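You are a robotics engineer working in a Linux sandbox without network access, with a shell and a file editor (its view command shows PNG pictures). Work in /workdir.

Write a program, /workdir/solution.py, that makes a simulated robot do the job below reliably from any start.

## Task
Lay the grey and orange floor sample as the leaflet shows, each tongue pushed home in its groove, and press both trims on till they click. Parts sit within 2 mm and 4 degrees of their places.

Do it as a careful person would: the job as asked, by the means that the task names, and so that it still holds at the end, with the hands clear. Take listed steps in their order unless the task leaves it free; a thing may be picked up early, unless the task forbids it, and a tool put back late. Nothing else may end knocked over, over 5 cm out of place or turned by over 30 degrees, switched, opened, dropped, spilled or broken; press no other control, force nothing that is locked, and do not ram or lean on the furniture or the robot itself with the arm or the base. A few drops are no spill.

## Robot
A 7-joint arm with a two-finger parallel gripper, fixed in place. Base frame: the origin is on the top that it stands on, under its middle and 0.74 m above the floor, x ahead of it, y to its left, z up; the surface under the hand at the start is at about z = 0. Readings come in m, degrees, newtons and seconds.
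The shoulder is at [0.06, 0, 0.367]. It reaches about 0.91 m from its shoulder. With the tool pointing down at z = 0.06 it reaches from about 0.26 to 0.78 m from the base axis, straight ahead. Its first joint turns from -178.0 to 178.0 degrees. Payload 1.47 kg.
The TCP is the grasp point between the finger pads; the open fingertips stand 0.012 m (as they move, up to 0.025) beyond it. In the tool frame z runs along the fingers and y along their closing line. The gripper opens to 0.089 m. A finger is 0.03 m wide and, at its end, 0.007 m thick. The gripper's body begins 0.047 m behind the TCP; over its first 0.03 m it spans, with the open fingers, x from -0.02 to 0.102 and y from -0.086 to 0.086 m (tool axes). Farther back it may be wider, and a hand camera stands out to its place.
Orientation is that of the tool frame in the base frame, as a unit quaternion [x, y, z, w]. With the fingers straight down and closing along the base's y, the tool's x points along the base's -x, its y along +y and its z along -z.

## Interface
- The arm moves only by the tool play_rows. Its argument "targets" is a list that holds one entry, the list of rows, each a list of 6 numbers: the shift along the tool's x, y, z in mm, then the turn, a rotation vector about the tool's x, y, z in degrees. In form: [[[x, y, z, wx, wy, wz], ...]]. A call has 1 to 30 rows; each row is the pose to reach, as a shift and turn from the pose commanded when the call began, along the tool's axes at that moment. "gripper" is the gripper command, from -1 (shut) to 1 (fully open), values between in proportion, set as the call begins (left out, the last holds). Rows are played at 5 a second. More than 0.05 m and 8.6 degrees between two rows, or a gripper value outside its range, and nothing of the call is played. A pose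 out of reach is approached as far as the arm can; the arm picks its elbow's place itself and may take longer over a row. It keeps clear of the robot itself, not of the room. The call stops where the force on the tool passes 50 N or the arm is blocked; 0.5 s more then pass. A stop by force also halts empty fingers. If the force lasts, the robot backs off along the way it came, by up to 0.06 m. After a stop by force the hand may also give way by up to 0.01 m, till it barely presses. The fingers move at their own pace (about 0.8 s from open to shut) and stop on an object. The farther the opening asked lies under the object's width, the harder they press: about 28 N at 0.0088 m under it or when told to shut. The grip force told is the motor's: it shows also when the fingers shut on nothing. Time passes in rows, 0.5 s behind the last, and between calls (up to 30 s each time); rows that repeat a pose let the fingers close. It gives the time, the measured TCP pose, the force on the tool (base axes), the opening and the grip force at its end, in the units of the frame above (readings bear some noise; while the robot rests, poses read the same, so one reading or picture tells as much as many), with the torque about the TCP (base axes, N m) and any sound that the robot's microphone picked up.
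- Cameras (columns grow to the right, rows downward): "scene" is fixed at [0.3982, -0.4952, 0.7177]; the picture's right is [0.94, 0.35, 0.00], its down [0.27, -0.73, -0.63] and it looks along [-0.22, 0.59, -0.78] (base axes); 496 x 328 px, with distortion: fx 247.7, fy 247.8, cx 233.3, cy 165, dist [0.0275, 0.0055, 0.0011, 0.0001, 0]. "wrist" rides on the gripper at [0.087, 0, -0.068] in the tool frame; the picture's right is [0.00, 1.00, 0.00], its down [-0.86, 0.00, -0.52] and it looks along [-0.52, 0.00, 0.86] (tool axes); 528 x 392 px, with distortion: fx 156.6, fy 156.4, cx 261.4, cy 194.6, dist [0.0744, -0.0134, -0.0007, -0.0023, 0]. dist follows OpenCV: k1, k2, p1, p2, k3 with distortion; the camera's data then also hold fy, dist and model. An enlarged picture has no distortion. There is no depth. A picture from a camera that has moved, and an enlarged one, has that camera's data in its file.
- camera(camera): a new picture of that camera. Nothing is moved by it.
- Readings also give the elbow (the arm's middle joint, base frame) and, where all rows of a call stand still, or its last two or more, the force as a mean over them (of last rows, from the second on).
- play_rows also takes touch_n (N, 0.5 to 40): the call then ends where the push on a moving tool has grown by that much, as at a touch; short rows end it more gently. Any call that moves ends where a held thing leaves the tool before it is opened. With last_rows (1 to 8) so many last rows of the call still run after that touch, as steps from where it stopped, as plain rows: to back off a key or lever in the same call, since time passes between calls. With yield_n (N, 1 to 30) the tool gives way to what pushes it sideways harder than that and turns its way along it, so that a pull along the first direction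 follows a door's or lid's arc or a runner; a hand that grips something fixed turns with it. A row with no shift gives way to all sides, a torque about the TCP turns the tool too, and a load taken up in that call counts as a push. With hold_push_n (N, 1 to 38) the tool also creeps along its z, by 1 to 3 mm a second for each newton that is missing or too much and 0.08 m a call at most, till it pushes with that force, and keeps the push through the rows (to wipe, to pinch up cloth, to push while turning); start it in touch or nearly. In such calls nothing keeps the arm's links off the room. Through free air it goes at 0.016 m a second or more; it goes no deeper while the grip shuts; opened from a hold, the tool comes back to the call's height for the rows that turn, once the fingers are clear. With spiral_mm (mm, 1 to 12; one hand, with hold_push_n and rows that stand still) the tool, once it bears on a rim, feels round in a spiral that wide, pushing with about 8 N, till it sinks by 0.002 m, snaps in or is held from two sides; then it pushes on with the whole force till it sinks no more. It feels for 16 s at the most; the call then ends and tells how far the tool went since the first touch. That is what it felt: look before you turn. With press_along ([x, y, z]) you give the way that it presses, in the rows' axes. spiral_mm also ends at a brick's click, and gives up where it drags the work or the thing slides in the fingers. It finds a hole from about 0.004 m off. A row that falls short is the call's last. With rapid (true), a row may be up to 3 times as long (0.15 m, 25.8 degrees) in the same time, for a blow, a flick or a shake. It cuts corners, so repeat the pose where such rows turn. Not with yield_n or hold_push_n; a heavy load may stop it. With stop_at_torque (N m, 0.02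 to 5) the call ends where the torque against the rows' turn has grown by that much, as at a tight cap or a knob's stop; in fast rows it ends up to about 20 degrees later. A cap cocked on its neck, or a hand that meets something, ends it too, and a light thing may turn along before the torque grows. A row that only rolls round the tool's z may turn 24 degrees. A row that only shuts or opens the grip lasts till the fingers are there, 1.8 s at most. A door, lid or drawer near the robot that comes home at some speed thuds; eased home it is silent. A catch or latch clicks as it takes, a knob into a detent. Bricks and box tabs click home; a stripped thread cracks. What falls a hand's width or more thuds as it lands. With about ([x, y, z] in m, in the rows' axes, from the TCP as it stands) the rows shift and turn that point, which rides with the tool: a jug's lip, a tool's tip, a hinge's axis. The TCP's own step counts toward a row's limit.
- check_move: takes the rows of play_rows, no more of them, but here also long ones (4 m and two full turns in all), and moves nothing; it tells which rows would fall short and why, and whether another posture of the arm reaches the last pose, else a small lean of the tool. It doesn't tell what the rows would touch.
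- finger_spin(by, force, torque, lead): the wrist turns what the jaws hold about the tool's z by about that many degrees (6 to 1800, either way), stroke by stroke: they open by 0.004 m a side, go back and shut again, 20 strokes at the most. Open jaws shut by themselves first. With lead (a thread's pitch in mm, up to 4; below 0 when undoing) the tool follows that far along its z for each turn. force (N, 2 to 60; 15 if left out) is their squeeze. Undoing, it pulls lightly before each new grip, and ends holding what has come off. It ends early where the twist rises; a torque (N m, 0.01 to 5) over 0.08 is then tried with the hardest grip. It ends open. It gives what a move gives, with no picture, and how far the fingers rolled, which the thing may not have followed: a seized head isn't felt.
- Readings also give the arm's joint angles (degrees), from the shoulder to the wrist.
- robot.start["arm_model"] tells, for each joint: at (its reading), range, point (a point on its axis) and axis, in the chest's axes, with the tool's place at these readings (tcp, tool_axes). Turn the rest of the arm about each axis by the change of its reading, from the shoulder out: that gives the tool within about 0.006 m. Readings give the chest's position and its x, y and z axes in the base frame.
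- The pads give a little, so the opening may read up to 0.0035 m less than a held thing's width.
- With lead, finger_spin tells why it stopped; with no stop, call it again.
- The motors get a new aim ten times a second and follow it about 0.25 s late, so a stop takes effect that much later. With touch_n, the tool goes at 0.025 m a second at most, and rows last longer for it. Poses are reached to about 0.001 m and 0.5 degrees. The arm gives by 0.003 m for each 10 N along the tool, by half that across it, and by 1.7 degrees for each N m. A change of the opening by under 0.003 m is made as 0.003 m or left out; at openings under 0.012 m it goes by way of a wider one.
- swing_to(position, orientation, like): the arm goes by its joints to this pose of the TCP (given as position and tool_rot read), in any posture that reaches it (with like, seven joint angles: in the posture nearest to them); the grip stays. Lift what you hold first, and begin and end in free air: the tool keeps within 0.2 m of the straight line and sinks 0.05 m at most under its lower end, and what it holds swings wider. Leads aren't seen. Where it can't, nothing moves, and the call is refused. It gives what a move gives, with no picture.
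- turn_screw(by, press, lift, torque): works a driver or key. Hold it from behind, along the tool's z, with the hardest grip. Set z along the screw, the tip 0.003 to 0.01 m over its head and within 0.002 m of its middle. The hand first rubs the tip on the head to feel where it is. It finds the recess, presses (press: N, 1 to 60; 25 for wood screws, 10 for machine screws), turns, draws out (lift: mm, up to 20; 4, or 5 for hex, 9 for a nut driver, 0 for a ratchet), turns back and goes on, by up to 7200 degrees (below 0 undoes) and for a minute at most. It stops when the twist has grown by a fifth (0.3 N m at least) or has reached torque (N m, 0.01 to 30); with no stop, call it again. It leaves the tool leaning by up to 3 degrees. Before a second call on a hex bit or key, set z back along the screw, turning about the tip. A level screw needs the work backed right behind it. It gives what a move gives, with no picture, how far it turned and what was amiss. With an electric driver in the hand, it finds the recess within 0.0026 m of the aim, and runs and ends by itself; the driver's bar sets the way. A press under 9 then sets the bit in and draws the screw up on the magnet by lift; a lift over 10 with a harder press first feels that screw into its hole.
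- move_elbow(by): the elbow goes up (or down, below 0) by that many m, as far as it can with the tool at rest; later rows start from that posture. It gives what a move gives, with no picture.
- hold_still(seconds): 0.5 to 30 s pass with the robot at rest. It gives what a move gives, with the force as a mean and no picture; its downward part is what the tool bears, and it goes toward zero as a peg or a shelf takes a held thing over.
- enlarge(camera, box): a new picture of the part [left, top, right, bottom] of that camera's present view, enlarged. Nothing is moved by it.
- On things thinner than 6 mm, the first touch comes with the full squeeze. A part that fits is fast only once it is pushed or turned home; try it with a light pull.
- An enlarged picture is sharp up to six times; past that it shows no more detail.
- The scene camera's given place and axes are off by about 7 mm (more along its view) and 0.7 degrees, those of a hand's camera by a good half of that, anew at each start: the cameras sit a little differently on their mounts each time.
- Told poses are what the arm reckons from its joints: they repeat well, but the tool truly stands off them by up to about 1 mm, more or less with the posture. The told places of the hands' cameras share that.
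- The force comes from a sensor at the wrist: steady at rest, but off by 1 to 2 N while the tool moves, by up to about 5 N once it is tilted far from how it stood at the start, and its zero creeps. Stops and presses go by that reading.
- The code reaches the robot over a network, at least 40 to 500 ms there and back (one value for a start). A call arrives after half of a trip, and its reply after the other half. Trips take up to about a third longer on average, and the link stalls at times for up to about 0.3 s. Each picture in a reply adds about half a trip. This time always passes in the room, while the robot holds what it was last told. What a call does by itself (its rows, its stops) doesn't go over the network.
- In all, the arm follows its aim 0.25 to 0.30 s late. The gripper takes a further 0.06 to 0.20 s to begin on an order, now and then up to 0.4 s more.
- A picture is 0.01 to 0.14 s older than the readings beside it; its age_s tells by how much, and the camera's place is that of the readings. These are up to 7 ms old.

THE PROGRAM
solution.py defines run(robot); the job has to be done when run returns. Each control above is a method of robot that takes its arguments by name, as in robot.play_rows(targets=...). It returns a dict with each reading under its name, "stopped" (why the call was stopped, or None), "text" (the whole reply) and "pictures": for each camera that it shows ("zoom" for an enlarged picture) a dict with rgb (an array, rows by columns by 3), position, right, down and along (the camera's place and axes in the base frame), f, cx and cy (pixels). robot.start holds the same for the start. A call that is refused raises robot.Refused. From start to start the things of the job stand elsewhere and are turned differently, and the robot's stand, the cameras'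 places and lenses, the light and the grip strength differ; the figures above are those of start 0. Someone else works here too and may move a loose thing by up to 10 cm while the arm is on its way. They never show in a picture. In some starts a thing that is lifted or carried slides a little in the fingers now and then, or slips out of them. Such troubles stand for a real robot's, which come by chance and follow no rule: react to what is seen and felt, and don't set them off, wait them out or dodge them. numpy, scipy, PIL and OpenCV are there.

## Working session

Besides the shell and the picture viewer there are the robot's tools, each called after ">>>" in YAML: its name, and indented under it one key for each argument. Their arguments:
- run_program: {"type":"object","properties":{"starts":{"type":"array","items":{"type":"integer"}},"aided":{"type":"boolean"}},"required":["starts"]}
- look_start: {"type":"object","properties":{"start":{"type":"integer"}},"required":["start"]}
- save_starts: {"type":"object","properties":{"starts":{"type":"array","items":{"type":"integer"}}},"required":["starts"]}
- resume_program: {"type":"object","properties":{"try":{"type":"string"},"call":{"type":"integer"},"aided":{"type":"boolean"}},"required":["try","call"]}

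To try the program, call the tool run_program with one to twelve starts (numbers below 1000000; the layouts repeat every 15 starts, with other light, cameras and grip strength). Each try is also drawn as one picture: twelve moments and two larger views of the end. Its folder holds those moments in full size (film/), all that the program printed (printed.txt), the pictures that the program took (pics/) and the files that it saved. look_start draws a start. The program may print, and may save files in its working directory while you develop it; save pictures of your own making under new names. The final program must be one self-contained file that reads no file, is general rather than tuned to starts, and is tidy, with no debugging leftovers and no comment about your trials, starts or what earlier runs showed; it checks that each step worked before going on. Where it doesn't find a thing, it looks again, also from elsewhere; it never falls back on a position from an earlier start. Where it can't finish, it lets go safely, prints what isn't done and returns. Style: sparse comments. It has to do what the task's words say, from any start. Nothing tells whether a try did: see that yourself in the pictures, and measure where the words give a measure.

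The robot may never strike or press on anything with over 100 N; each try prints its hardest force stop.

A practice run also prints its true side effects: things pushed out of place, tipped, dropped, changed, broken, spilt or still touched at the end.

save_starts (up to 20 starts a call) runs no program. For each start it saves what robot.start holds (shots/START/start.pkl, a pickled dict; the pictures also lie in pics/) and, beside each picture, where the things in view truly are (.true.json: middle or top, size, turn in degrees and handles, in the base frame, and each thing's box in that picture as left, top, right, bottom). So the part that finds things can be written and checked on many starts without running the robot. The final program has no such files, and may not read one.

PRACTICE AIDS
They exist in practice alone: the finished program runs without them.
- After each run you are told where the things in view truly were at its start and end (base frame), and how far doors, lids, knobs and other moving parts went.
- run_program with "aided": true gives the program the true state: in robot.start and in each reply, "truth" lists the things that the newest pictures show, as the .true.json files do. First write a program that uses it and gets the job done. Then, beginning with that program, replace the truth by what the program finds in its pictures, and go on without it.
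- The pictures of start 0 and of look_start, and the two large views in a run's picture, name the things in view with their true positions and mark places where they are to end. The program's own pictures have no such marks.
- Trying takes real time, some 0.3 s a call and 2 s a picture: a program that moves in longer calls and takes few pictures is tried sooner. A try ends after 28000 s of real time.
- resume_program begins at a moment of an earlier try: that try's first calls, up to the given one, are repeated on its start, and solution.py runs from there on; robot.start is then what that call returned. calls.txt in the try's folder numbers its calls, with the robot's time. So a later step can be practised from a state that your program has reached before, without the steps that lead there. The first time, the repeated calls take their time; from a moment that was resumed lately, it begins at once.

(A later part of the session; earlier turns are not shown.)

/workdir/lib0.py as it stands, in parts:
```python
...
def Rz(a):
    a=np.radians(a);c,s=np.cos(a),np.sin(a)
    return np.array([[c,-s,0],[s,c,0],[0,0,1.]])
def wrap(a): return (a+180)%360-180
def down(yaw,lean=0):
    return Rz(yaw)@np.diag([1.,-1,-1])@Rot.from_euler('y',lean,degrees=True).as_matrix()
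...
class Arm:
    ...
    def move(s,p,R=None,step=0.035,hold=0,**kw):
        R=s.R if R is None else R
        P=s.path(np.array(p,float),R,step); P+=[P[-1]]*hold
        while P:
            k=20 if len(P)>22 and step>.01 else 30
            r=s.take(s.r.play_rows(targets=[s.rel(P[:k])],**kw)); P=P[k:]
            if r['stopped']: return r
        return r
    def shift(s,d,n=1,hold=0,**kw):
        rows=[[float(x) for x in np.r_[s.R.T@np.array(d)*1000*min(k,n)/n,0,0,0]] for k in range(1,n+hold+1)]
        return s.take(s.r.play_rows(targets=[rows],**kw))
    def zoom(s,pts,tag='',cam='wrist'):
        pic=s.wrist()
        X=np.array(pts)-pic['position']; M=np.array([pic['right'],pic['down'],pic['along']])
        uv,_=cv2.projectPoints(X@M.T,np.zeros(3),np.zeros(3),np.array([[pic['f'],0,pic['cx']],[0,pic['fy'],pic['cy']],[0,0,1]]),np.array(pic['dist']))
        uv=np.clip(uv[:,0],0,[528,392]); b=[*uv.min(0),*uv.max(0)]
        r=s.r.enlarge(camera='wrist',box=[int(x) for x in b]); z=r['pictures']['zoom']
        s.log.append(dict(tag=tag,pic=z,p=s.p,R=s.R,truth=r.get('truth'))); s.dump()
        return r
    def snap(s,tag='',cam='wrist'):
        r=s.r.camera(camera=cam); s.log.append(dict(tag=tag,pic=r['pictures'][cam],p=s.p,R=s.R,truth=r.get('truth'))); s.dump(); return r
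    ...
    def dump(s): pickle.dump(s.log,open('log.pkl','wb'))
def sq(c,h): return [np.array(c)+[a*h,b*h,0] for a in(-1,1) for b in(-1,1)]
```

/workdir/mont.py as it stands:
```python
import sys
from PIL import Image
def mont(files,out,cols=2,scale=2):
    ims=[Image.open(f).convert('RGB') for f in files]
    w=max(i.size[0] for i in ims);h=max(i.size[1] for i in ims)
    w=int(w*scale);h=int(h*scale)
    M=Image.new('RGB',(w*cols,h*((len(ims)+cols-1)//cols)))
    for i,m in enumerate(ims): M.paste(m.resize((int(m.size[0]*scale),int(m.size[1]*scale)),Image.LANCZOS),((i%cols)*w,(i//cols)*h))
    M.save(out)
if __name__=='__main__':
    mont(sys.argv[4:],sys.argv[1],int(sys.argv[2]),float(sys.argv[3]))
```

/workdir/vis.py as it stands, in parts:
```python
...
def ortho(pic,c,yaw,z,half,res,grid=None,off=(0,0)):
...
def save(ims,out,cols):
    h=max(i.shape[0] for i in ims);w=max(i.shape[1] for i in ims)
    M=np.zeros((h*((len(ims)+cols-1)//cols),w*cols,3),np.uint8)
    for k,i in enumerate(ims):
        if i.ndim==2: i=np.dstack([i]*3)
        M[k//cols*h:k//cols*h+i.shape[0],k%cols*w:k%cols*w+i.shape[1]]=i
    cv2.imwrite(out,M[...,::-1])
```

```bash
cd /workdir; cut -c1-200 runs/007_start0/printed.txt | head -80; python3 mont.py v/a.png 3 1.1 $(ls runs/007_start0/pics/*zoom.png | tail -6)
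```

```text
[45.7, -13.2, -35.9, 145.3, -10.9, 45.8, -119.8] [0.4256 0.0625 0.2315] [  9.7   0.4   0.2 128.4  -0.   -0.1   0. ]
[28.2, -22.4, -17.6, 154.7, -9.0, 47.3, -29.9] [0.3731 0.0607 0.2328] [11.   0.3  0.2 36.9  0.2 -0.2 -0. ]
[18.7, -19.0, 1.2, 153.1, 0.6, 45.7, 61.7] [0.3712 0.113  0.2318] [ 20.    0.3   0.2 -62.2   0.1  -0.   -0. ]
[5.3, -9.0, 12.5, 143.5, 2.5, 45.4, 148.0] [0.4226 0.1162 0.2315] [  17.8    0.4    0.2 -149.8    0.1    0.2    0. ]
[4.7, 2.6, 12.8, 147.5, -1.5, 29.8, 150.7] [0.4223 0.1152 0.1526] [  17.6    0.4    0.2 -149.5    0.3   -0.    -0. ]
[8.2, -5.5, 12.1, 157.2, 2.7, 28.3, 59.9] [0.371  0.1126 0.1515] [ 19.9   0.3   0.2 -62.   -0.   -0.1   0. ]
[11.7, -7.6, -1.0, 159.4, 0.3, 28.3, -37.7] [0.3731 0.0601 0.1522] [10.9  0.3  0.2 37.3  0.3  0.1  0. ]
[14.7, 1.2, -4.7, 149.2, 0.0, 29.5, -128.0] [0.4259 0.0639 0.1525] [  9.9   0.4   0.2 128.2  -0.   -0.1   0. ]
touch [ 0.7 -0.  32. ] F [ 0.8 -0.5  0.6] op 0.0888 0.0 stopped in row 24: the force on the tool changed by as much as was asked; the commanded pose now lies on the row's line, as far along as the too
still [ 0.7 -0.  32. ] F [ 0.7 -0.5  0.6] op 0.0888 0.1 None 58.1 []
touch [ 0.9 -0.3 39.6] F [ 0.3 -0.   0.2] op 0.0659 0.1 stopped in row 15: the force on the tool changed by as much as was asked; the commanded pose now lies on the row's line, as far along as the too
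still [ 0.8 -0.2 39.6] F [ 0.2 -0.2  0.2] op 0.0659 0.0 None 65.2 []
touch [ 0.3  0.1 41.4] F [ 0.6 -0.   0.3] op 0.0567 0.0 stopped in row 13: the force on the tool changed by as much as was asked; the commanded pose now lies on the row's line, as far along as the too
still [ 0.1  0.1 41.4] F [ 0.4 -0.   0.3] op 0.0567 0.0 None 71.7 []
touch [-0.4  0.  44. ] F [ 0.5 -0.1  0.6] op 0.0399 0.1 stopped in row 11: the force on the tool changed by as much as was asked; the commanded pose now lies on the row's line, as far along as the too
still [-0.6  0.  44. ] F [ 0.4 -0.3  0.4] op 0.0399 0.1 None 77.8 []
touch [ 0.3 -0.4 44.6] F [ 0.6 -0.2  0.9] op 0.03 0.0 stopped in row 9: the force on the tool changed by as much as was asked; the commanded pose now lies on the row's line, as far along as the tool g
still [ 0.3 -0.4 44.6] F [ 0.6 -0.1  0.6] op 0.03 0.0 None 83.7 []
touch [ 0.1  0.1 44.9] F [ 0.5 -0.5  0.6] op 0.0239 0.1 stopped in row 10: the force on the tool changed by as much as was asked; the commanded pose now lies on the row's line, as far along as the too
still [ 0.1  0.1 44.9] F [ 0.3 -0.4  0.4] op 0.0239 0.0 None 89.6 []
touch [-0.4 -0.4 44.2] F [ 0.1 -0.1  0.9] op 0.0 21.4 stopped in row 10: the force on the tool changed by as much as was asked; the commanded pose now lies on the row's line, as far along as the tool 
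still [-0.4 -0.4 44.2] F [ 0.2 -0.1  0.7] op 0.0 22.1 None 95.6 []
clock: 95.6
position: [0.398, 0.0874, 0.0442]
tool_rot: [0.358, 0.934, 0.0, 0.0]
wrist_force: [0.2, 0.1, 0.7]
mean force: [0.28, -0.02, 0.84]
ft_torque: [-0.03, 0.04, 0.0]
opening: 0.0
finger_force: 22.1
joint angles: [7.4, 21.3, 4.4, 151.7, -12.6, 7.3, -114.0]
elbow: [0.213, 0.0239, 0.6211]
chest position: [-0.0002, -0.0, 0.367]
chest axes: [[1.0, 0.0, 0.0], [0.0, 1.0, 0.0], [0.0, 0.0, 1.0]]
push -0.076 [-75.3   0.2  48. ] F [ 0.3 -0.2  0.3] op 0.0 22.7 None 100.7 []
push -0.077 [-76.6  -0.4  48.1] F [ 0.8 -0.1  0.6] op 0.0 23.0 None 102.1 []
push -0.078 [-77.2   0.1  47.9] F [0.2 0.2 0.2] op 0.0 22.7 None 103.6 []
push -0.079 [-78.9  -0.3  47.9] F [ 0.5 -0.2  0.4] op 0.0 23.0 None 105.0 []
push -0.080 [-78.9  -0.1  47.9] F [ 0.5 -0.1  0.4] op 0.0 22.6 None 106.5 []
push -0.081 [-80.3  -0.8  47.9] F [ 0.5 -0.1  0.6] op 0.0 22.7 None 108.0 []
push -0.082 [-81.1   0.   47.8] F [ 0.4 -0.2  0.3] op 0.0 22.5 None 109.4 []
push -0.083 [-82.2  -0.6  48. ] F [ 0.4 -0.   0.5] op 0.0 23.1 None 110.9 []
push -0.084 [-82.6  -0.3  48. ] F [ 2.3 -0.6  0.2] op 0.0 22.6 None 112.3 []
push -0.085 [-82.7  -0.3  48.1] F [ 6.   0.5 -0.2] op 0.0 22.9 None 113.8 []
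push -0.086 [-82.7  -0.3  48.1] F [ 6.1  0.7 -0.3] op 0.0 22.8 None 115.2 []
push -0.087 [-84.1  -0.3  48.4] F [6.8 1.4 1. ] op 0.0 22.2 None 116.7 []
push -0.088 [-84.5  -0.3  48.8] F [ 5.9 -0.2  0.3] op 0.0 23.0 None 118.1 []
push -0.089 [-85.6  -0.4  48.4] F [6.9 1.1 2.2] op 0.0 22.1 None 119.5 []
push -0.090 [-86.3  -0.4  48.9] F [7.2 0.5 1.8] op 0.0 22.8 None 121.0 []
push -0.091 [-87.5  -0.5  49.2] F [7.9 1.2 3. ] op 0.0 22.7 None 122.4 []
push -0.092 [-87.6  -0.6  49.2] F [7.8 1.1 3.1] op 0.0 22.4 None 123.8 []
push -0.093 [-88.7  -0.4  49.5] F [7.9 1.3 3.2] op 0.0 22.8 None 125.3 []
push -0.094 [-90.5  -0.6  49.9] F [7.2 1.3 3.1] op 0.0 23.0 None 126.7 []
push -0.095 [-90.5  -0.6  49.9] F [9.3 2.8 5.3] op 0.0 23.1 None 128.2 []
push -0.096 [-91.7  -0.7  49.7] F [8.6 1.1 4.1] op 0.0 23.0 None 129.6 []
push -0.097 [-93.4  -1.2  49.6] F [6.7 0.5 4.2] op 0.0 22.5 None 131.0 []
push -0.098 [-93.7  -1.   49.8] F [ 7.7 -0.2  1.4] op 0.0 22.7 None 132.5 []
push -0.099 [-95.2  -1.1  49.7] F [7.1 0.2 2.6] op 0.0 22.2 None 133.9 []
[{'name': 'sample board', 'centre': [0.391, 0.079, 0.017], 'size': [0.24, 0.24, 0.034], 'yaw': 48.0, 'tilt': 0, 'foot_top_z': [0.0, 0.034]}, {'name': 'orange floor block', 'centre': [0.241, -0.097, 0.
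```

View /workdir/v/a.png

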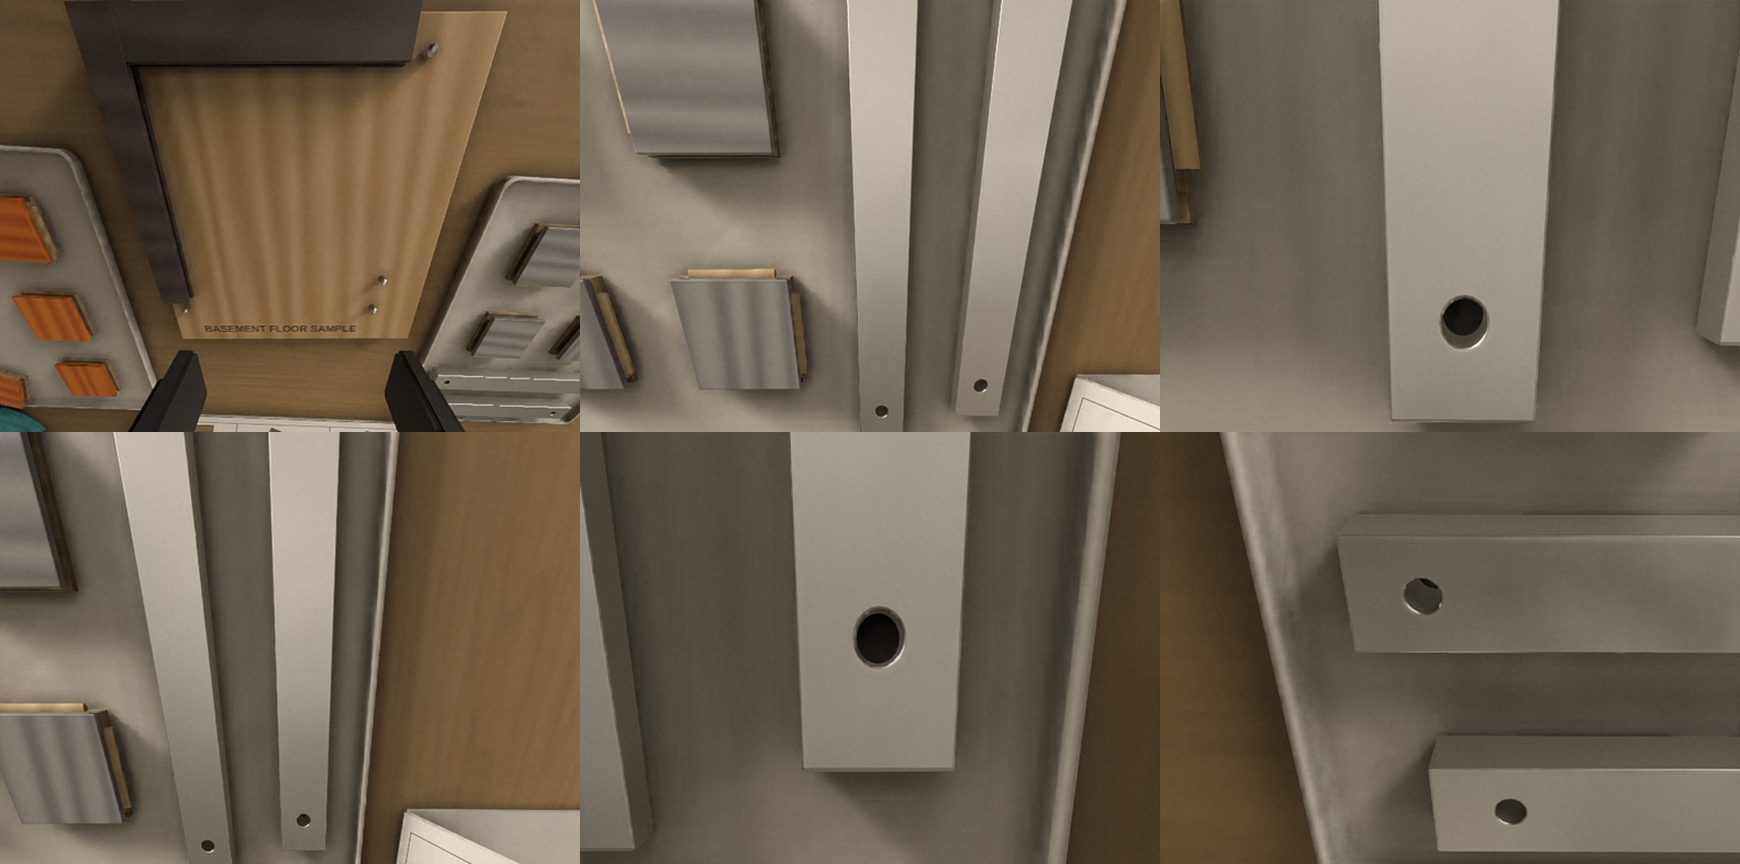

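```bash
cd /workdir; cat > t2.py <<'E'
import numpy as np, cv2, pickle
from scipy.spatial.transform import Rotation as Rot
from scipy.optimize import least_squares
from lib0 import Rz
from vis import save
np.set_printoptions(precision=3,suppress=True,linewidth=200)
class View:
    def __init__(s,pic):
        s.pic=pic; s.rgb=pic['rgb'].astype(np.float32); s.p=np.array(pic['position'])
        s.R=Rot.from_matrix(np.array([pic['right'],pic['down'],pic['along']]).T).as_matrix()
    def pose(s,m): return s.p+s.R@m[:3], s.R@Rot.from_rotvec(m[3:6]).as_matrix()
    def proj(s,X,m):
        p,R=s.pose(m); Y=(X-p)@R; k=1+(m[6] if len(m)>6 else 0); c=s.pic
        return np.stack([c['f']*k*Y[...,0]/Y[...,2]+c['cx'],c['f']*k*Y[...,1]/Y[...,2]+c['cy']],-1)
    def at(s,uv):
        uv=uv.astype(np.float32); sh=uv.shape[:-1]; uv=uv.reshape(sh[0],-1,2)
        return cv2.remap(s.rgb,uv[...,0],uv[...,1],cv2.INTER_LINEAR,borderValue=(np.nan,)*3).reshape(*sh,3)
# g: named geometry; edges: axis, coordinate name, sign, from, to, top, bottom
G=dict(fxo=-.12,fyo=.12,fxi=-.096,fyi=.096,fxe=.066,fye=-.066,bx=.12,by=-.12,zf=.034,zb=.02)
EDG=[(0,'fxo',-1,-.06,.115,'zf','zb'),(1,'fyo',1,-.115,.06,'zf','zb'),(0,'fxi',1,-.06,.085,'zf','zb'),(1,'fyi',-1,-.085,.06,'zf','zb'),
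     (0,'fxe',1,.102,.116,'zf','zb'),(1,'fye',-1,-.116,-.102,'zf','zb'),(0,'bx',1,-.115,.115,'zb','zb'),(1,'by',-1,-.115,.115,'zb','zb')]
def pts(g,items):
    X=np.zeros((len(items),3))
    for i,(ax,name,t,z) in enumerate(items): X[i,ax]=g[name];X[i,1-ax]=t;X[i,2]=g[z]
    return X
def measure(v,m,pose,g,rng):
    Rb=Rz(pose[2]); o=np.r_[pose[:2],0]; cam=(v.pose(m)[0]-o)@Rb; items=[];N=[]
    for ax,name,sg,a,b,zt,zb in EDG:
        face=(cam[ax]-g[name])*sg>0
        for t in np.arange(a+.005,b,.01):
            items.append((ax,name,t,zb if face else zt)); n=np.zeros(3);n[ax]=sg;N.append(n)
    X=pts(g,items)@Rb.T+o;N=np.array(N)@Rb.T;T=np.cross(N,[0,0,1])
    d=np.arange(-rng,rng+1e-6,.0001); tt=np.linspace(-.004,.004,13)
    P=v.at(v.proj(X[:,None,None]+N[:,None,None]*d[None,:,None,None]+T[:,None,None]*tt[None,None,:,None],m)).mean(2)
    D=np.linalg.norm(P[:,6:]-P[:,:-6],axis=2); ok=np.isfinite(D).all(1); D=np.nan_to_num(D)
    D=cv2.GaussianBlur(D,(0,0),2.5,sigmaY=.01); k=D.argmax(1); off=d[3:-3][k]; ok&=D.max(1)>3
    u=v.proj(X+N*off[:,None],m); tn=v.proj(X+N*off[:,None]+T*.001,m)-u; n=np.c_[tn[:,1],-tn[:,0]]; n/=np.linalg.norm(n,axis=1)[:,None]
    return [items[i] for i in np.where(ok)[0]],u[ok],n[ok]
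if __name__=='__main__':
  L=[l for l in pickle.load(open('runs/007_start0/log.pkl','rb')) if l['tag']=='board']+pickle.load(open('runs/004_start0/log.pkl','rb'))[:5]
  V=[View(l['pic']) for l in L]
  for free,usef in [([],0),([],1),(['fxi','fyi','fxe','fye','zf','zb'],0)]:
    x=np.r_[.398,.088,48,np.zeros(7),[G[k] for k in free]]
    def un(x): g=dict(G);g.update(zip(free,x[10:]));m=x[3:10].copy();m[6]*=usef;return x[:3],m,g
    for rng in(.009,.004,.0015,.0015):
        pose,m,g=un(x); M=[measure(v,m,pose,g,rng) for v in V]
        def res(x,sep=False):
            pose,m,g=un(x); r=[((v.proj(pts(g,it)@Rz(pose[2]).T+np.r_[pose[:2],0],m)-u)*n).sum(1) for v,(it,u,n) in zip(V,M)]
            return r if sep else np.concatenate(r)
        x=least_squares(res,x,loss='cauchy',f_scale=rng*400,x_scale=np.r_[1,1,500,1,1,1,5,5,5,5,np.ones(len(free))]).x
    print('pose',x[:3]*[1000,1000,1],'mount',x[3:6]*1000,np.degrees(x[6:9]),x[9],dict(zip(free,np.round(x[10:]*1000,2))))
    print(np.array([np.median(abs(r)) for r in res(x,1)]))
    pose,m,g=un(x)
    for v,(it,u,n) in zip(V,M):
        f=lambda q:((v.proj(pts(g,it)@Rz(q[2]).T+np.r_[q[:2],q[3]],m)-u)*n).sum(1)
        q=least_squares(f,np.r_[pose,0],loss='cauchy',f_scale=.3,x_scale=[1,1,500,1]).x
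        if not usef and not free: print('   ',(q-np.r_[pose,0])*[1000,1000,1,1000],np.median(abs(f(q))).round(2))
    if not usef and not free: pickle.dump((pose,m),open('cal0.pkl','wb'))
E
python3 t2.py
```

```text
pose [398.306  88.783  48.332] mount [-0.791 -2.713 -6.372] [-0.123 -0.014 -0.145] 0.0 {}
[0.403 0.325 0.116 0.263 0.282 0.201 0.224 0.172 0.25  0.945 1.028 0.245 0.038]
    [ 0.262 -0.326 -0.001  0.038] 0.23
    [0.159 0.091 0.012 0.282] 0.14
    [ 0.126  0.14  -0.006  0.056] 0.11
    [ 0.06   0.114  0.007 -0.263] 0.24
    [-0.247 -0.293 -0.088 -0.062] 0.17
    [-0.05  -0.005 -0.016 -0.041] 0.14
    [-0.116  0.009  0.019  0.031] 0.16
    [-0.394  0.097 -0.04   0.343] 0.13
    [ 0.009 -0.064  0.019  0.336] 0.1
    [-0.512  0.031 -0.01  -2.913] 0.1
    [ 0.443  1.117  0.071 -3.589] 0.09
    [278.404  17.245 180.    154.341] 0.0
    [ 0.179 -2.177  0.062 -7.19 ] 0.05
pose [398.327  88.781  48.315] mount [-0.781 -2.573 -6.777] [-0.098 -0.02  -0.133] 0.002428030727393974 {}
[0.394 0.307 0.138 0.284 0.254 0.137 0.237 0.188 0.165 0.689 1.022 0.236 0.259]
pose [398.595  88.805  48.296] mount [ -0.626   5.852 -20.087] [-0.064 -0.055 -0.143] 25303.557080094826 {'fxi': np.float64(-96.86), 'fyi': np.float64(96.58), 'fxe': np.float64(65.89), 'fye': np.float64(-66.28), 'zf': np.float64(50.07), 'zb': np.float64(35.63)}
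[0.17  0.146 0.197 0.141 0.167 0.16  0.173 0.139 0.142 0.245 0.486 0.436 0.093]
```

```bash
cd /workdir; sed -i "s/\['fxi','fyi','fxe','fye','zf','zb'\],0)/['fxi','fyi','fxe','fye','zf'],0),(['fxi','fyi','fxe','fye','zf','bx','by'],0)/; s/+pickle.load(open('runs\/004_start0\/log.pkl','rb'))\[:5\]//" t2.py; python3 t2.py | grep -v '^    '
cat > t3.py <<'E'
from t2 import *
import vis
pose,m=pickle.load(open('cal0.pkl','rb'))
def fix(pic):
    v=View(pic);p,R=v.pose(m);q=dict(pic);q.update(position=p,right=R[:,0],down=R[:,1],along=R[:,2]);return q
L=pickle.load(open('runs/004_start0/log.pkl','rb'));K=pickle.load(open('runs/007_start0/log.pkl','rb'))
o=lambda l,z,off,h=.012:vis.ortho(fix(l['pic']),pose[:2],pose[2],z,h,h/150,.002,off)
ims=[o(L[2],.032,(.078,.102)),o(L[3],.032,(.078,-.048)),o(L[3],.032,(.076,-.078)),o(L[4],.032,(-.104,-.078)),o(L[6],.032,(.076,-.078)),o(L[6],.032,(.078,-.048)),
  o(L[7],.032,(.078,.102)),o(L[5],.032,(-.104,-.078)),o(L[6],.02,(.078,-.048)),o(L[6],.02,(.076,-.078)),o(L[7],.02,(.078,.102)),o(L[5],.02,(-.104,-.078))]
vis.save([cv2.resize(i,None,fx=1.5,fy=1.5) for i in ims],'v/a.png',4)
E
python3 t3.py
```

```text
pose [398.29   88.78   47.191] mount [ 0.4   -2.572 -6.304] [-0.092 -0.618  0.818] 0.0 {}
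[0.363 0.321 0.111 0.25  0.27  0.202 0.252 0.183]
pose [398.286  88.778  47.791] mount [-0.213 -2.459 -6.58 ] [-0.076 -0.3    0.307] 0.0016614219560223884 {}
[0.379 0.353 0.139 0.229 0.263 0.163 0.214 0.179]
pose [398.666  88.827  51.24 ] mount [-3.527 -2.489 -6.872] [-0.151  1.483 -2.641] 360.9590169440635 {'fxi': np.float64(-96.99), 'fyi': np.float64(96.77), 'fxe': np.float64(65.76), 'fye': np.float64(-66.25), 'zf': np.float64(34.66)}
[0.198 0.235 0.2   0.146 0.15  0.126 0.107 0.118]
pose [398.774  88.654  49.882] mount [-2.199 -2.542 -6.903] [-0.149  0.78  -1.494] 492.840214351798 {'fxi': np.float64(-96.92), 'fyi': np.float64(96.93), 'fxe': np.float64(65.78), 'fye': np.float64(-66.05), 'zf': np.float64(34.81), 'bx': np.float64(120.12), 'by': np.float64(-119.77)}
[0.206 0.145 0.171 0.11  0.168 0.071 0.105 0.104]
```

View /workdir/v/a.png

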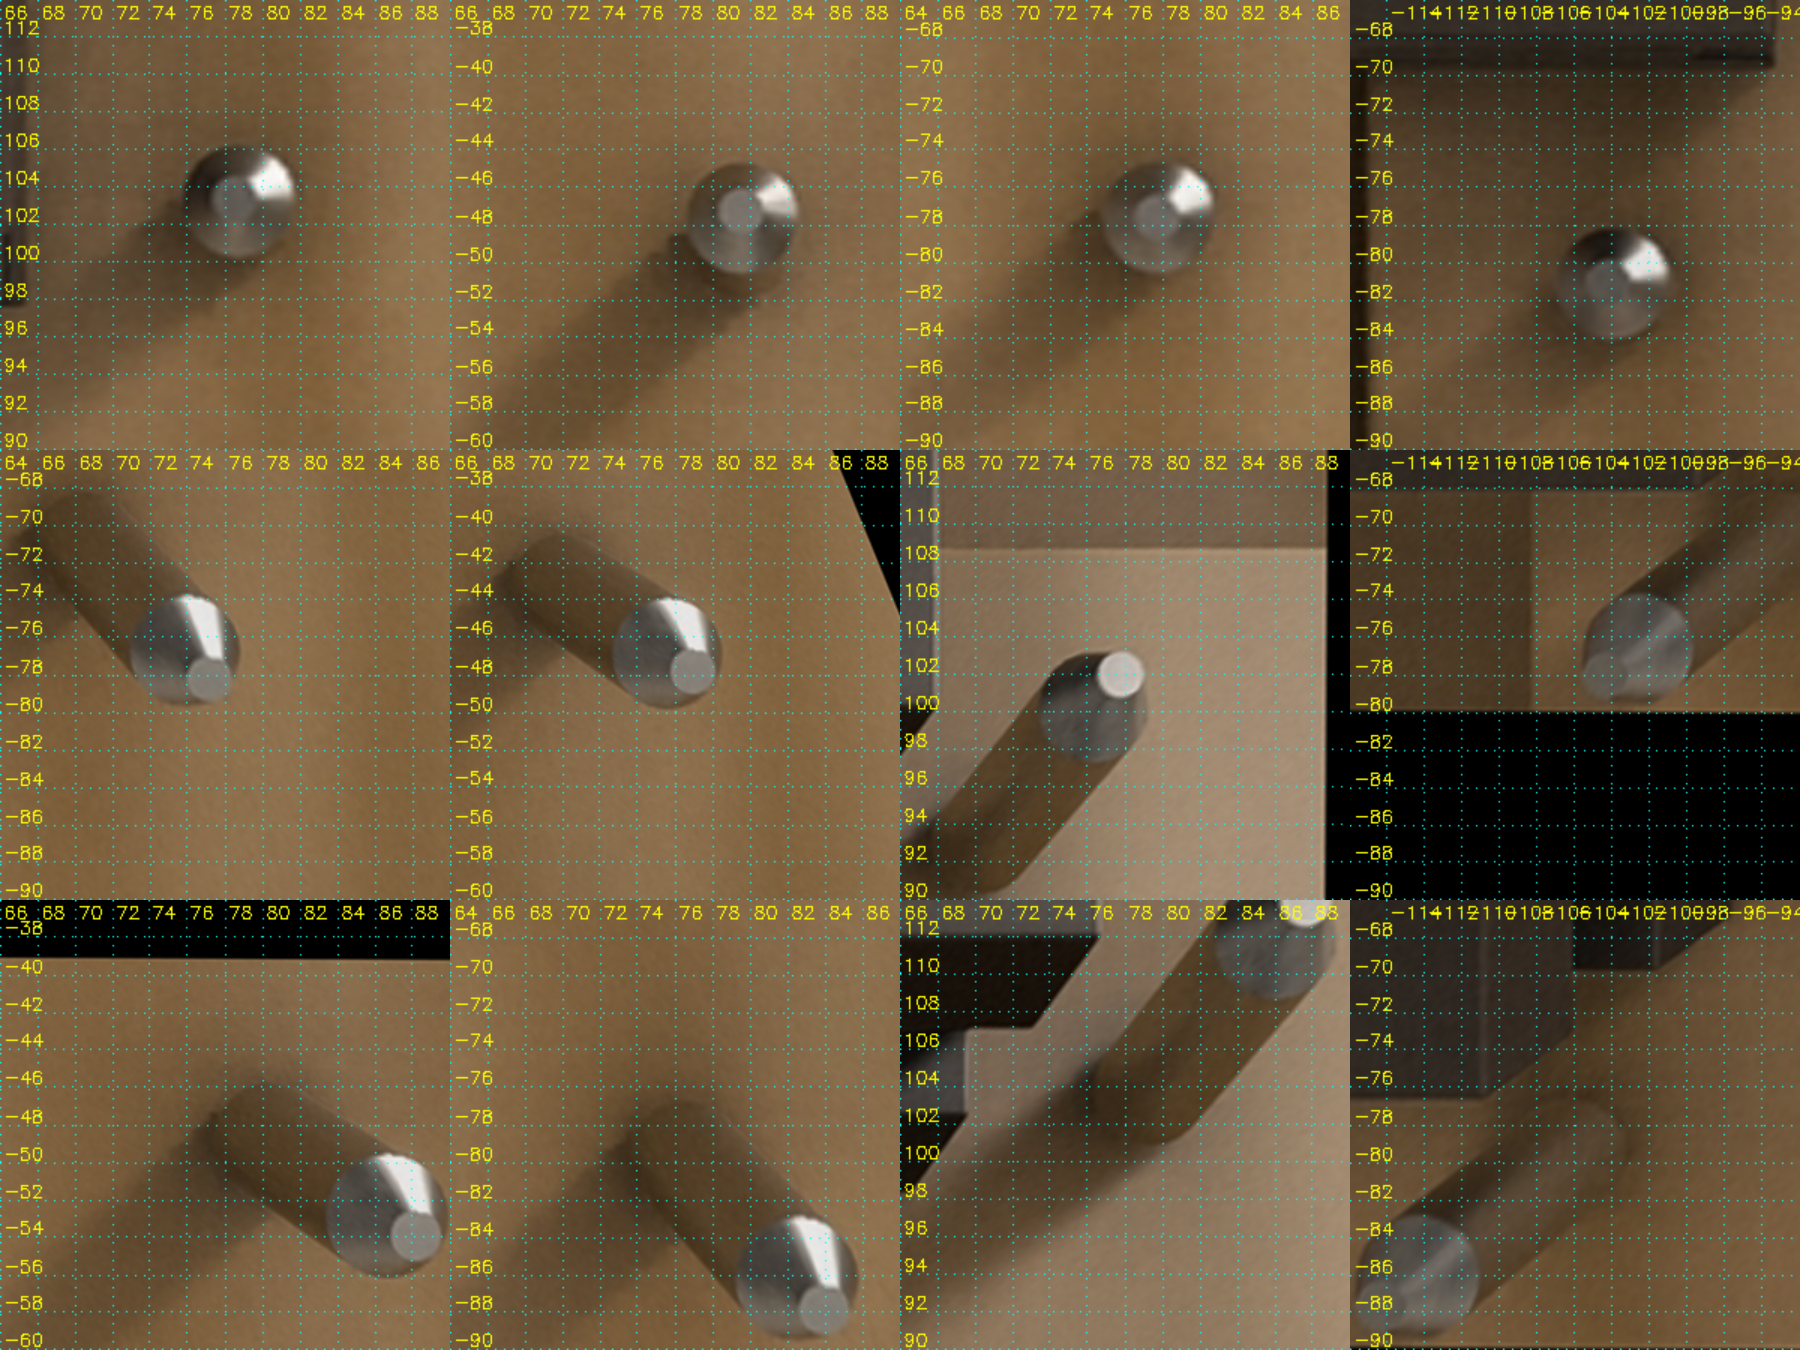

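```bash
cd /workdir; sed -i "s/if l\['tag'\]=='board'\]/if l['tag']=='board']+pickle.load(open('runs\/004_start0\/log.pkl','rb'))[:4]/; s/if not usef and not free: pickle.dump/if len(free)==5: pickle.dump/" t2.py; python3 t2.py | grep -v '^    '
python3 - <<'E'
s=open('t3.py').read()
s=s.replace("pose,m=pickle.load(open('cal0.pkl','rb'))","pose,m=pickle.load(open('cal0.pkl','rb'));m=m[:6]")
s=s.replace("o(L[6],.02,(.078,-.048)),o(L[6],.02,(.076,-.078)),o(L[7],.02,(.078,.102)),o(L[5],.02,(-.104,-.078))","o(L[1],.034,(-.1,.1)),o(L[2],.034,(.066,.1)),o(L[7],.02,(.066,.098)),o(L[5],.02,(-.1,-.066))")
open('t3.py','w').write(s)
E
python3 t3.py
```

```text
pose [398.305  88.793  48.309] mount [-0.867 -2.65  -6.351] [-0.111 -0.01  -0.119] 0.0 {}
[0.388 0.339 0.13  0.267 0.285 0.197 0.229 0.196 0.257 0.964 0.953 0.257]
pose [398.332  88.788  48.288] mount [-0.929 -2.471 -6.895] [-0.081 -0.007 -0.093] 0.003139960538033112 {}
[0.357 0.295 0.138 0.305 0.256 0.122 0.297 0.203 0.214 0.504 0.623 0.244]
pose [398.614  88.81   48.296] mount [-0.767 -2.223 -6.694] [-0.061 -0.033 -0.121] 4012.781951386969 {'fxi': np.float64(-98.35), 'fyi': np.float64(96.57), 'fxe': np.float64(65.91), 'fye': np.float64(-66.48), 'zf': np.float64(34.38)}
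[0.227 0.23  0.104 0.127 0.184 0.236 0.197 0.181 0.18  0.038 0.306 0.529]
pose [398.672  88.683  48.275] mount [-0.729 -2.201 -6.618] [-0.052 -0.04  -0.121] -16959.3226299896 {'fxi': np.float64(-96.76), 'fyi': np.float64(96.67), 'fxe': np.float64(65.9), 'fye': np.float64(-66.27), 'zf': np.float64(34.47), 'bx': np.float64(120.09), 'by': np.float64(-119.8)}
[0.168 0.12  0.209 0.101 0.147 0.139 0.128 0.137 0.198 0.354 0.382 0.224]
```

View /workdir/v/a.png

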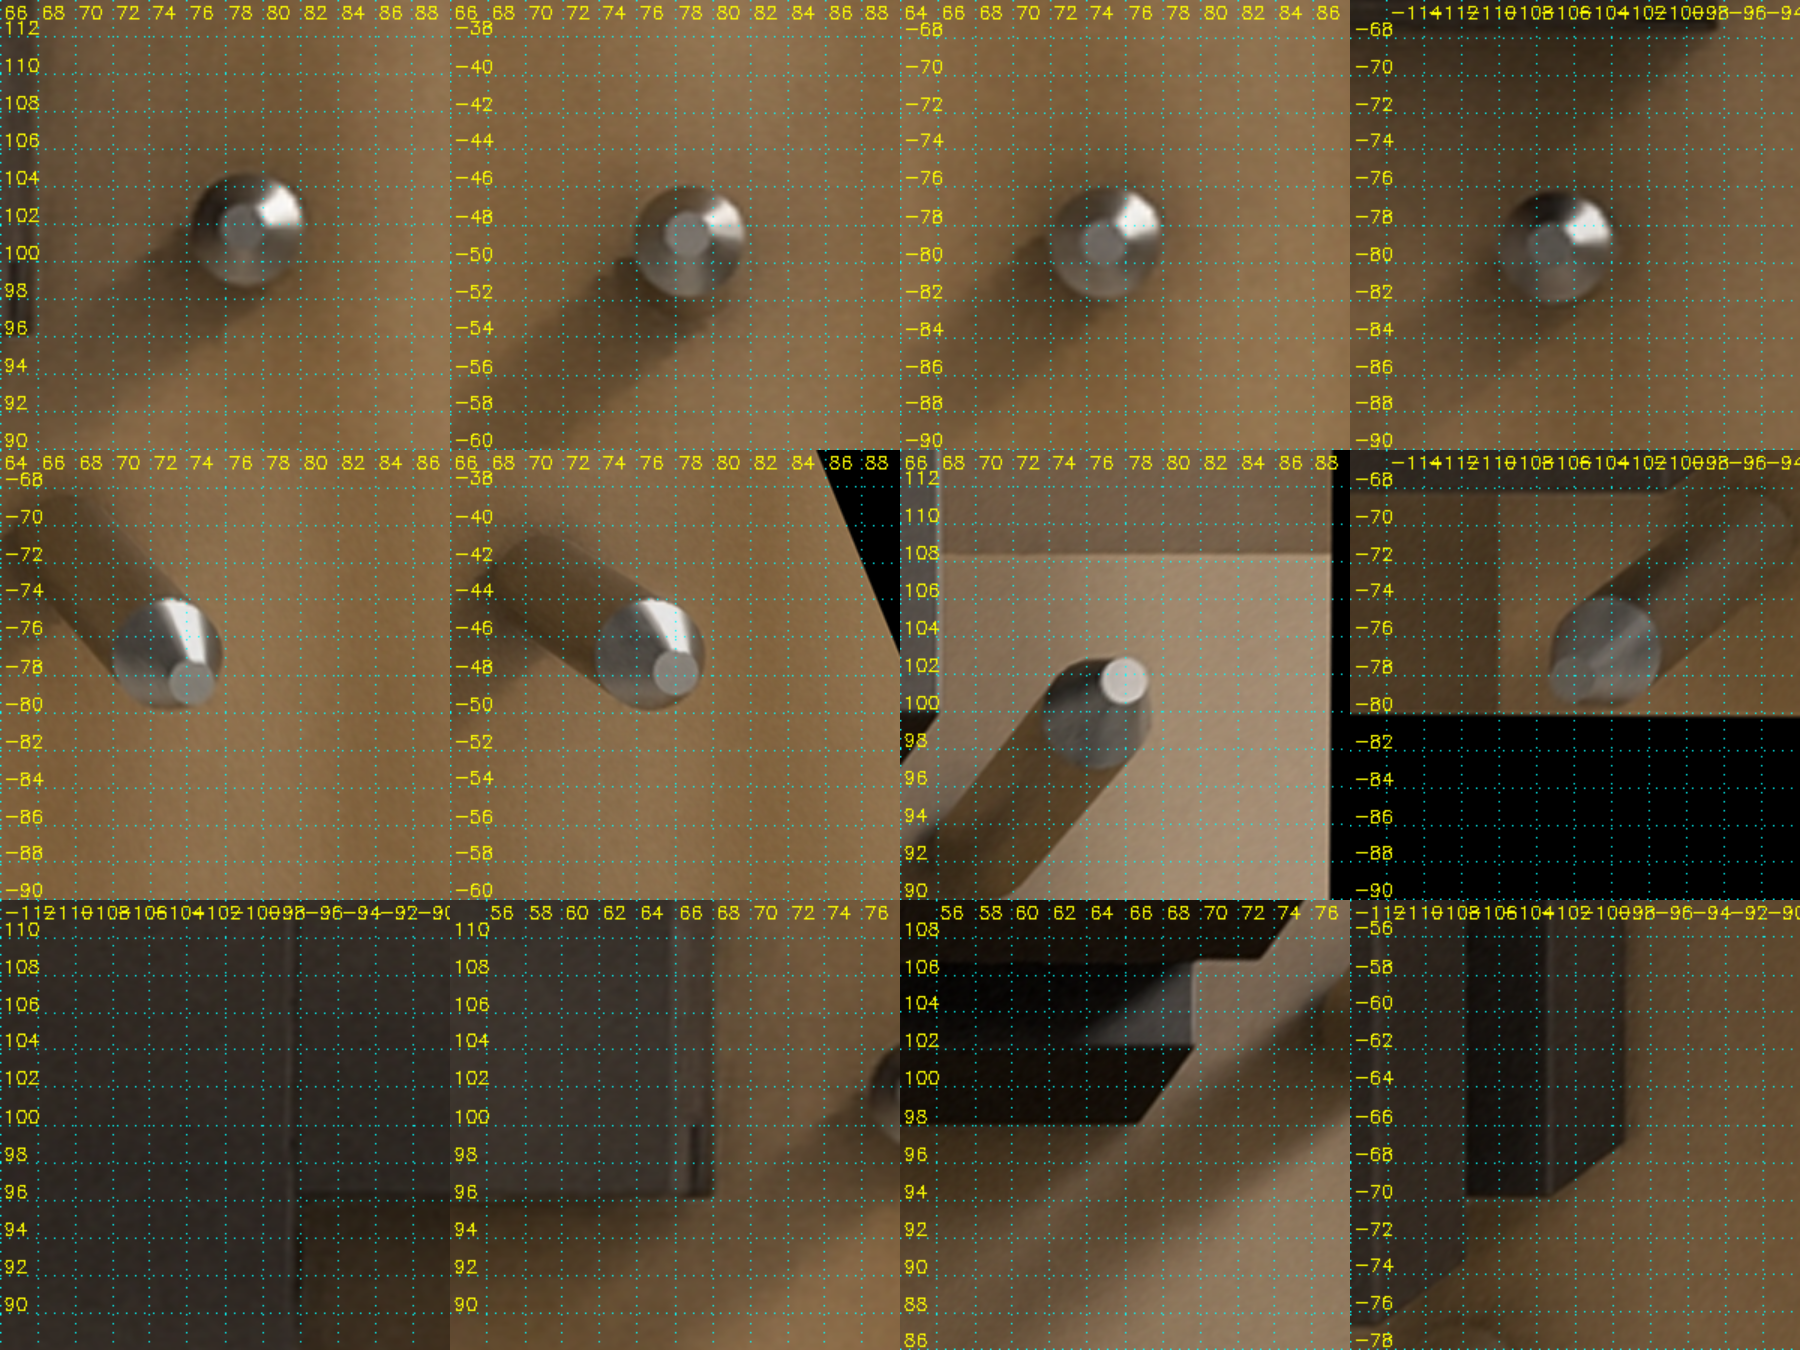

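```bash
cd /workdir; cat > e.py <<'E'
def run(robot):
    a=Arm(robot)
    T=robot.start['truth']
    c=np.array([.3985,.08875,0]); y=48.3
    W=lambda x,yy,z: c+Rz(y)@[x,yy,z]
    G=lambda op: op/.0889*2-1
    def show(t,r): print(t,np.round(Rz(y).T@(np.array(r['position'])-c)*1000,1),'F',np.round(Rz(y).T@r['wrist_force'],1),'op',r['opening'],r['finger_force'],(r['stopped'] or '')[:50],r['clock'],{k:v for k,v in r.items() if k not in robot.start and k not in('mean force',) and 'joints allow' not in k})
    def truth():
        for t in a.last.get('truth') or robot.camera(camera='wrist')['truth']:
            q=Rz(y).T@(t['centre']-c)
            if abs(q[:2]).max()<.13: print('   ',t['name'],q*1000,wrap(t['yaw']-y),t['tilt'])
    a.move(W(-.06,0,.08),down(y+90),gripper=-1)
    for hd in (90,0):
        a.move(W(-.07,0,.06),down(y+hd))
        for depth in(2,5,8,12):
            a.move(W(-.076,0,.034+.0242-depth/1000),hold=1)
            r=a.shift(Rz(y)@[-.015,0,0],n=25,touch_n=1.5); show('probe %d %d'%(hd,depth),r)
            a.shift(Rz(y)@[.003,0,0])
    a.move(W(0,0,.1))
    O=[t for t in T if t['name']=='orange floor block']
    for k,(b,j) in enumerate([(O[2],0),(O[4],1)]):
        q=np.array(b['centre']); q[2]=0
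        a.move(q+[0,0,.1],down(b['yaw']),gripper=G(.072))
        a.move(q+[0,0,.004+.0214+.002],step=.02); a.move(q+[0,0,.004+.0214+.002])
        r=a.shift([0,0,0],hold=3,gripper=-1); show('grip',r)
        a.move(q+[0,0,.09]); a.snap('held')
        x0=-.069+.054*j-.0015; y0=.069+.0015
        a.move(W(x0+.005,y0-.022,.09),down(y)); a.move(W(x0+.005,y0-.022,.05))
        r=a.shift([0,0,-.012],n=12,touch_n=3); show('down',r); a.snap('down'); a.snap('down','scene')
        r=a.shift([0,0,0],hold=3,gripper=G(.063)); show('open',r)
        a.shift([0,0,.03])
        a.snap('set'); truth()
        if k==0:
            a.move(W(x0+.008,y0-.022-.0285-.015-.005,.07),down(y+90),gripper=G(.02))
            a.move(W(x0+.008,y0-.022-.0285-.015-.005,.02+.025+.003))
        else:
            a.move(W(x0+.008,y0-.022-.0285-.013-.005,.07),down(y),gripper=-1)
            a.move(W(x0+.008,y0-.022-.0285-.013-.005,.02+.025+.003))
        r=a.shift(Rz(y)@[-.008,.02,0],n=10,touch_n=3); show('push',r)
        for i in range(12):
            r=a.shift(Rz(y)@[-.0004,.001,0],hold=1); show('push',r)
        a.shift(Rz(y)@[0,-.004,0]); a.shift([0,0,.04])
        a.move(W(x0,y0,.17)-down(y+90)@[.087,0,-.068],down(y+90)); a.zoom(sq(W(x0,y0,.034),.045),'home'); a.snap(); truth()
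E
cat lib0.py e.py > solution.py
```

```text
(no output)
```

>>> run_program:
  starts: [0]
  aided: true

```text
start 0: the program ran to its end; ended at 161 s after 96 calls; force stops 0; side effects: none; picture: runs/008_start0/film.png
truly, at the start (base frame, m): sample board middle [0.398, 0.088, 0.017], turned 48.0 degrees; orange floor block middle [0.241, -0.097, 0.011], turned -135.0 degrees; orange floor block middle [0.168, -0.165, 0.011], turned -45.0 degrees; grey floor block middle [0.651, 0.314, 0.011], turned -135.0 degrees; grey floor block middle [0.58, 0.243, 0.011], turned -135.0 degrees; orange floor block middle [0.304, -0.165, 0.011], turned 135.0 degrees; orange floor block middle [0.299, -0.33, 0.011], turned 23.0 degrees; grey floor block middle [0.714, 0.25, 0.011], turned -45.0 degrees; grey floor block middle [0.646, 0.177, 0.011], turned -135.0 degrees; orange floor block middle [0.37, -0.231, 0.011], turned 135.0 degrees; long edge trim middle [0.728, 0.163, 0.011], turned -135.0 degrees; short edge trim middle [0.765, 0.126, 0.011], turned -45.0 degrees
truly, at the end (base frame, m): sample board middle [0.397, 0.088, 0.017], turned 48.0 degrees; orange floor block middle [0.241, -0.097, 0.011], turned -135.0 degrees; orange floor block middle [0.168, -0.165, 0.011], turned -45.0 degrees; grey floor block middle [0.651, 0.314, 0.011], turned -135.0 degrees; grey floor block middle [0.58, 0.243, 0.011], turned -135.0 degrees; orange floor block middle [0.298, 0.084, 0.027], turned 48.0 degrees; orange floor block middle [0.299, -0.33, 0.011], turned 23.0 degrees; grey floor block middle [0.714, 0.25, 0.011], turned -45.0 degrees; grey floor block middle [0.646, 0.177, 0.011], turned -135.0 degrees; orange floor block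 middle [0.334, 0.125, 0.027], turned 48.0 degrees; long edge trim middle [0.728, 0.163, 0.011], turned -135.0 degrees; short edge trim middle [0.765, 0.126, 0.011], turned -45.0 degrees; block tray middle [0.269, -0.198, 0.006], turned -135.0 degrees; trim tray middle [0.679, 0.212, 0.006], turned -135.0 degrees; floor sample leaflet middle [0.669, -0.183, 0.133], turned -135.0 degrees
 47.7] F [ 0.4 -0.4  0.2] op 0.0195 0.0  95.6 {}
push [-72.4  24.5  47.7] F [ 0.3 -0.7  0.1] op 0.0195 0.1  96.8 {}
push [-72.8  25.6  47.7] F [ 0.3 -0.2  0.6] op 0.0195 0.1  98.2 {}
push [-72.7  25.4  47.7] F [ 0.4 -0.   0.5] op 0.0195 0.1  99.4 {}
push [-72.9  26.9  47.8] F [ 0.8 -0.8  0.4] op 0.0195 0.1  100.7 {}
push [-73.   27.5  47.9] F [ 1.5 -2.4 -0.1] op 0.0195 0.0  101.9 {}
push [-73.2  27.6  48.2] F [ 2.8 -3.8 -1.3] op 0.0191 0.1  103.2 {}
push [-73.2  27.6  48.2] F [ 2.3 -3.7 -1.1] op 0.0191 0.1  104.4 {}
push [-73.7  28.8  48.8] F [ 2.7 -4.3 -0.8] op 0.0191 0.0  105.7 {}
push [-73.7  29.   48.8] F [ 3.2 -5.4 -0.1] op 0.0191 0.0  107.0 {}
    sample board [-1.5578  0.621  17.    ] -0.30000000000001137 0
    orange floor block [-67.5784  71.7145  27.    ] -0.30000000000001137 0
grip [-258.1 -191.8   27.3] F [ 0.5 -0.2  0.7] op 0.0575 27.5  120.7 {}
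down [-11.3  48.1  43.5] F [ 0.6 -0.2  0.9] op 0.0575 27.7 stopped in row 9: the force on the tool changed by 129.7 {'stopped in row 9': "the force on the tool changed by as much as was asked; the commanded pose now lies on the row's line, as far along as the tool got"}
open [-11.3  48.1  43.4] F [ 0.5 -0.7  0.4] op 0.0636 0.0  132.4 {}
    sample board [-1.5578  0.621  17.    ] -0.30000000000001137 0
    orange floor block [-69.6555  72.5425  27.    ] -0.30000000000001137 0
    orange floor block [-11.5782  47.9454  27.    ] -0.30000000000001137 0
push [-16.3  21.9  48.8] F [ 0.7 -0.7  0.3] op 0.0 22.7  139.1 {}
push [-16.8  23.3  48.6] F [ 0.7 -0.5  0.3] op 0.0 22.5  140.4 {}
push [-17.8  23.7  48.5] F [ 0.5 -0.4  0.4] op 0.0 22.9  141.7 {}
push [-18.3  25.1  48.6] F [ 0.7 -0.5  0.4] op 0.0 22.6  143.0 {}
push [-18.6  26.3  48.7] F [ 0.1 -0.1  0.4] op 0.0 22.7  144.2 {}
push [-18.5  26.4  48.7] F [ 0.1 -0.   0.3] op 0.0 22.3  145.4 {}
push [-18.8  27.8  48.4] F [ 0.2 -0.5  0.2] op 0.0 22.0  146.6 {}
push [-19.2  29.   48.5] F [ 0.5 -0.5  0.2] op 0.0 22.5  147.9 {}
push [-19.4  30.   48.8] F [ 1.1 -2.1  0.1] op 0.0 22.6  149.1 {}
push [-20.   30.3  49. ] F [ 1.2 -3.2  0.2] op 0.0 22.3  150.4 {}
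push [-19.9  30.5  49.2] F [ 1.4 -4.   0.1] op 0.0 22.6  151.8 {}
push [-19.9  30.6  49.4] F [ 1.1 -6.3  0. ] op 0.0 22.3  153.0 {}
push [-20.1  30.7  49.3] F [ 1.7 -6.6 -0.1] op 0.0 23.0  154.3 {}
    sample board [-1.5578  0.621  17.    ] -0.30000000000001137 0
    orange floor block [-70.4022  71.8773  27.    ] -0.30000000000001137 0
    orange floor block [-15.8417  72.2728  27.    ] -0.30000000000001137 0
```

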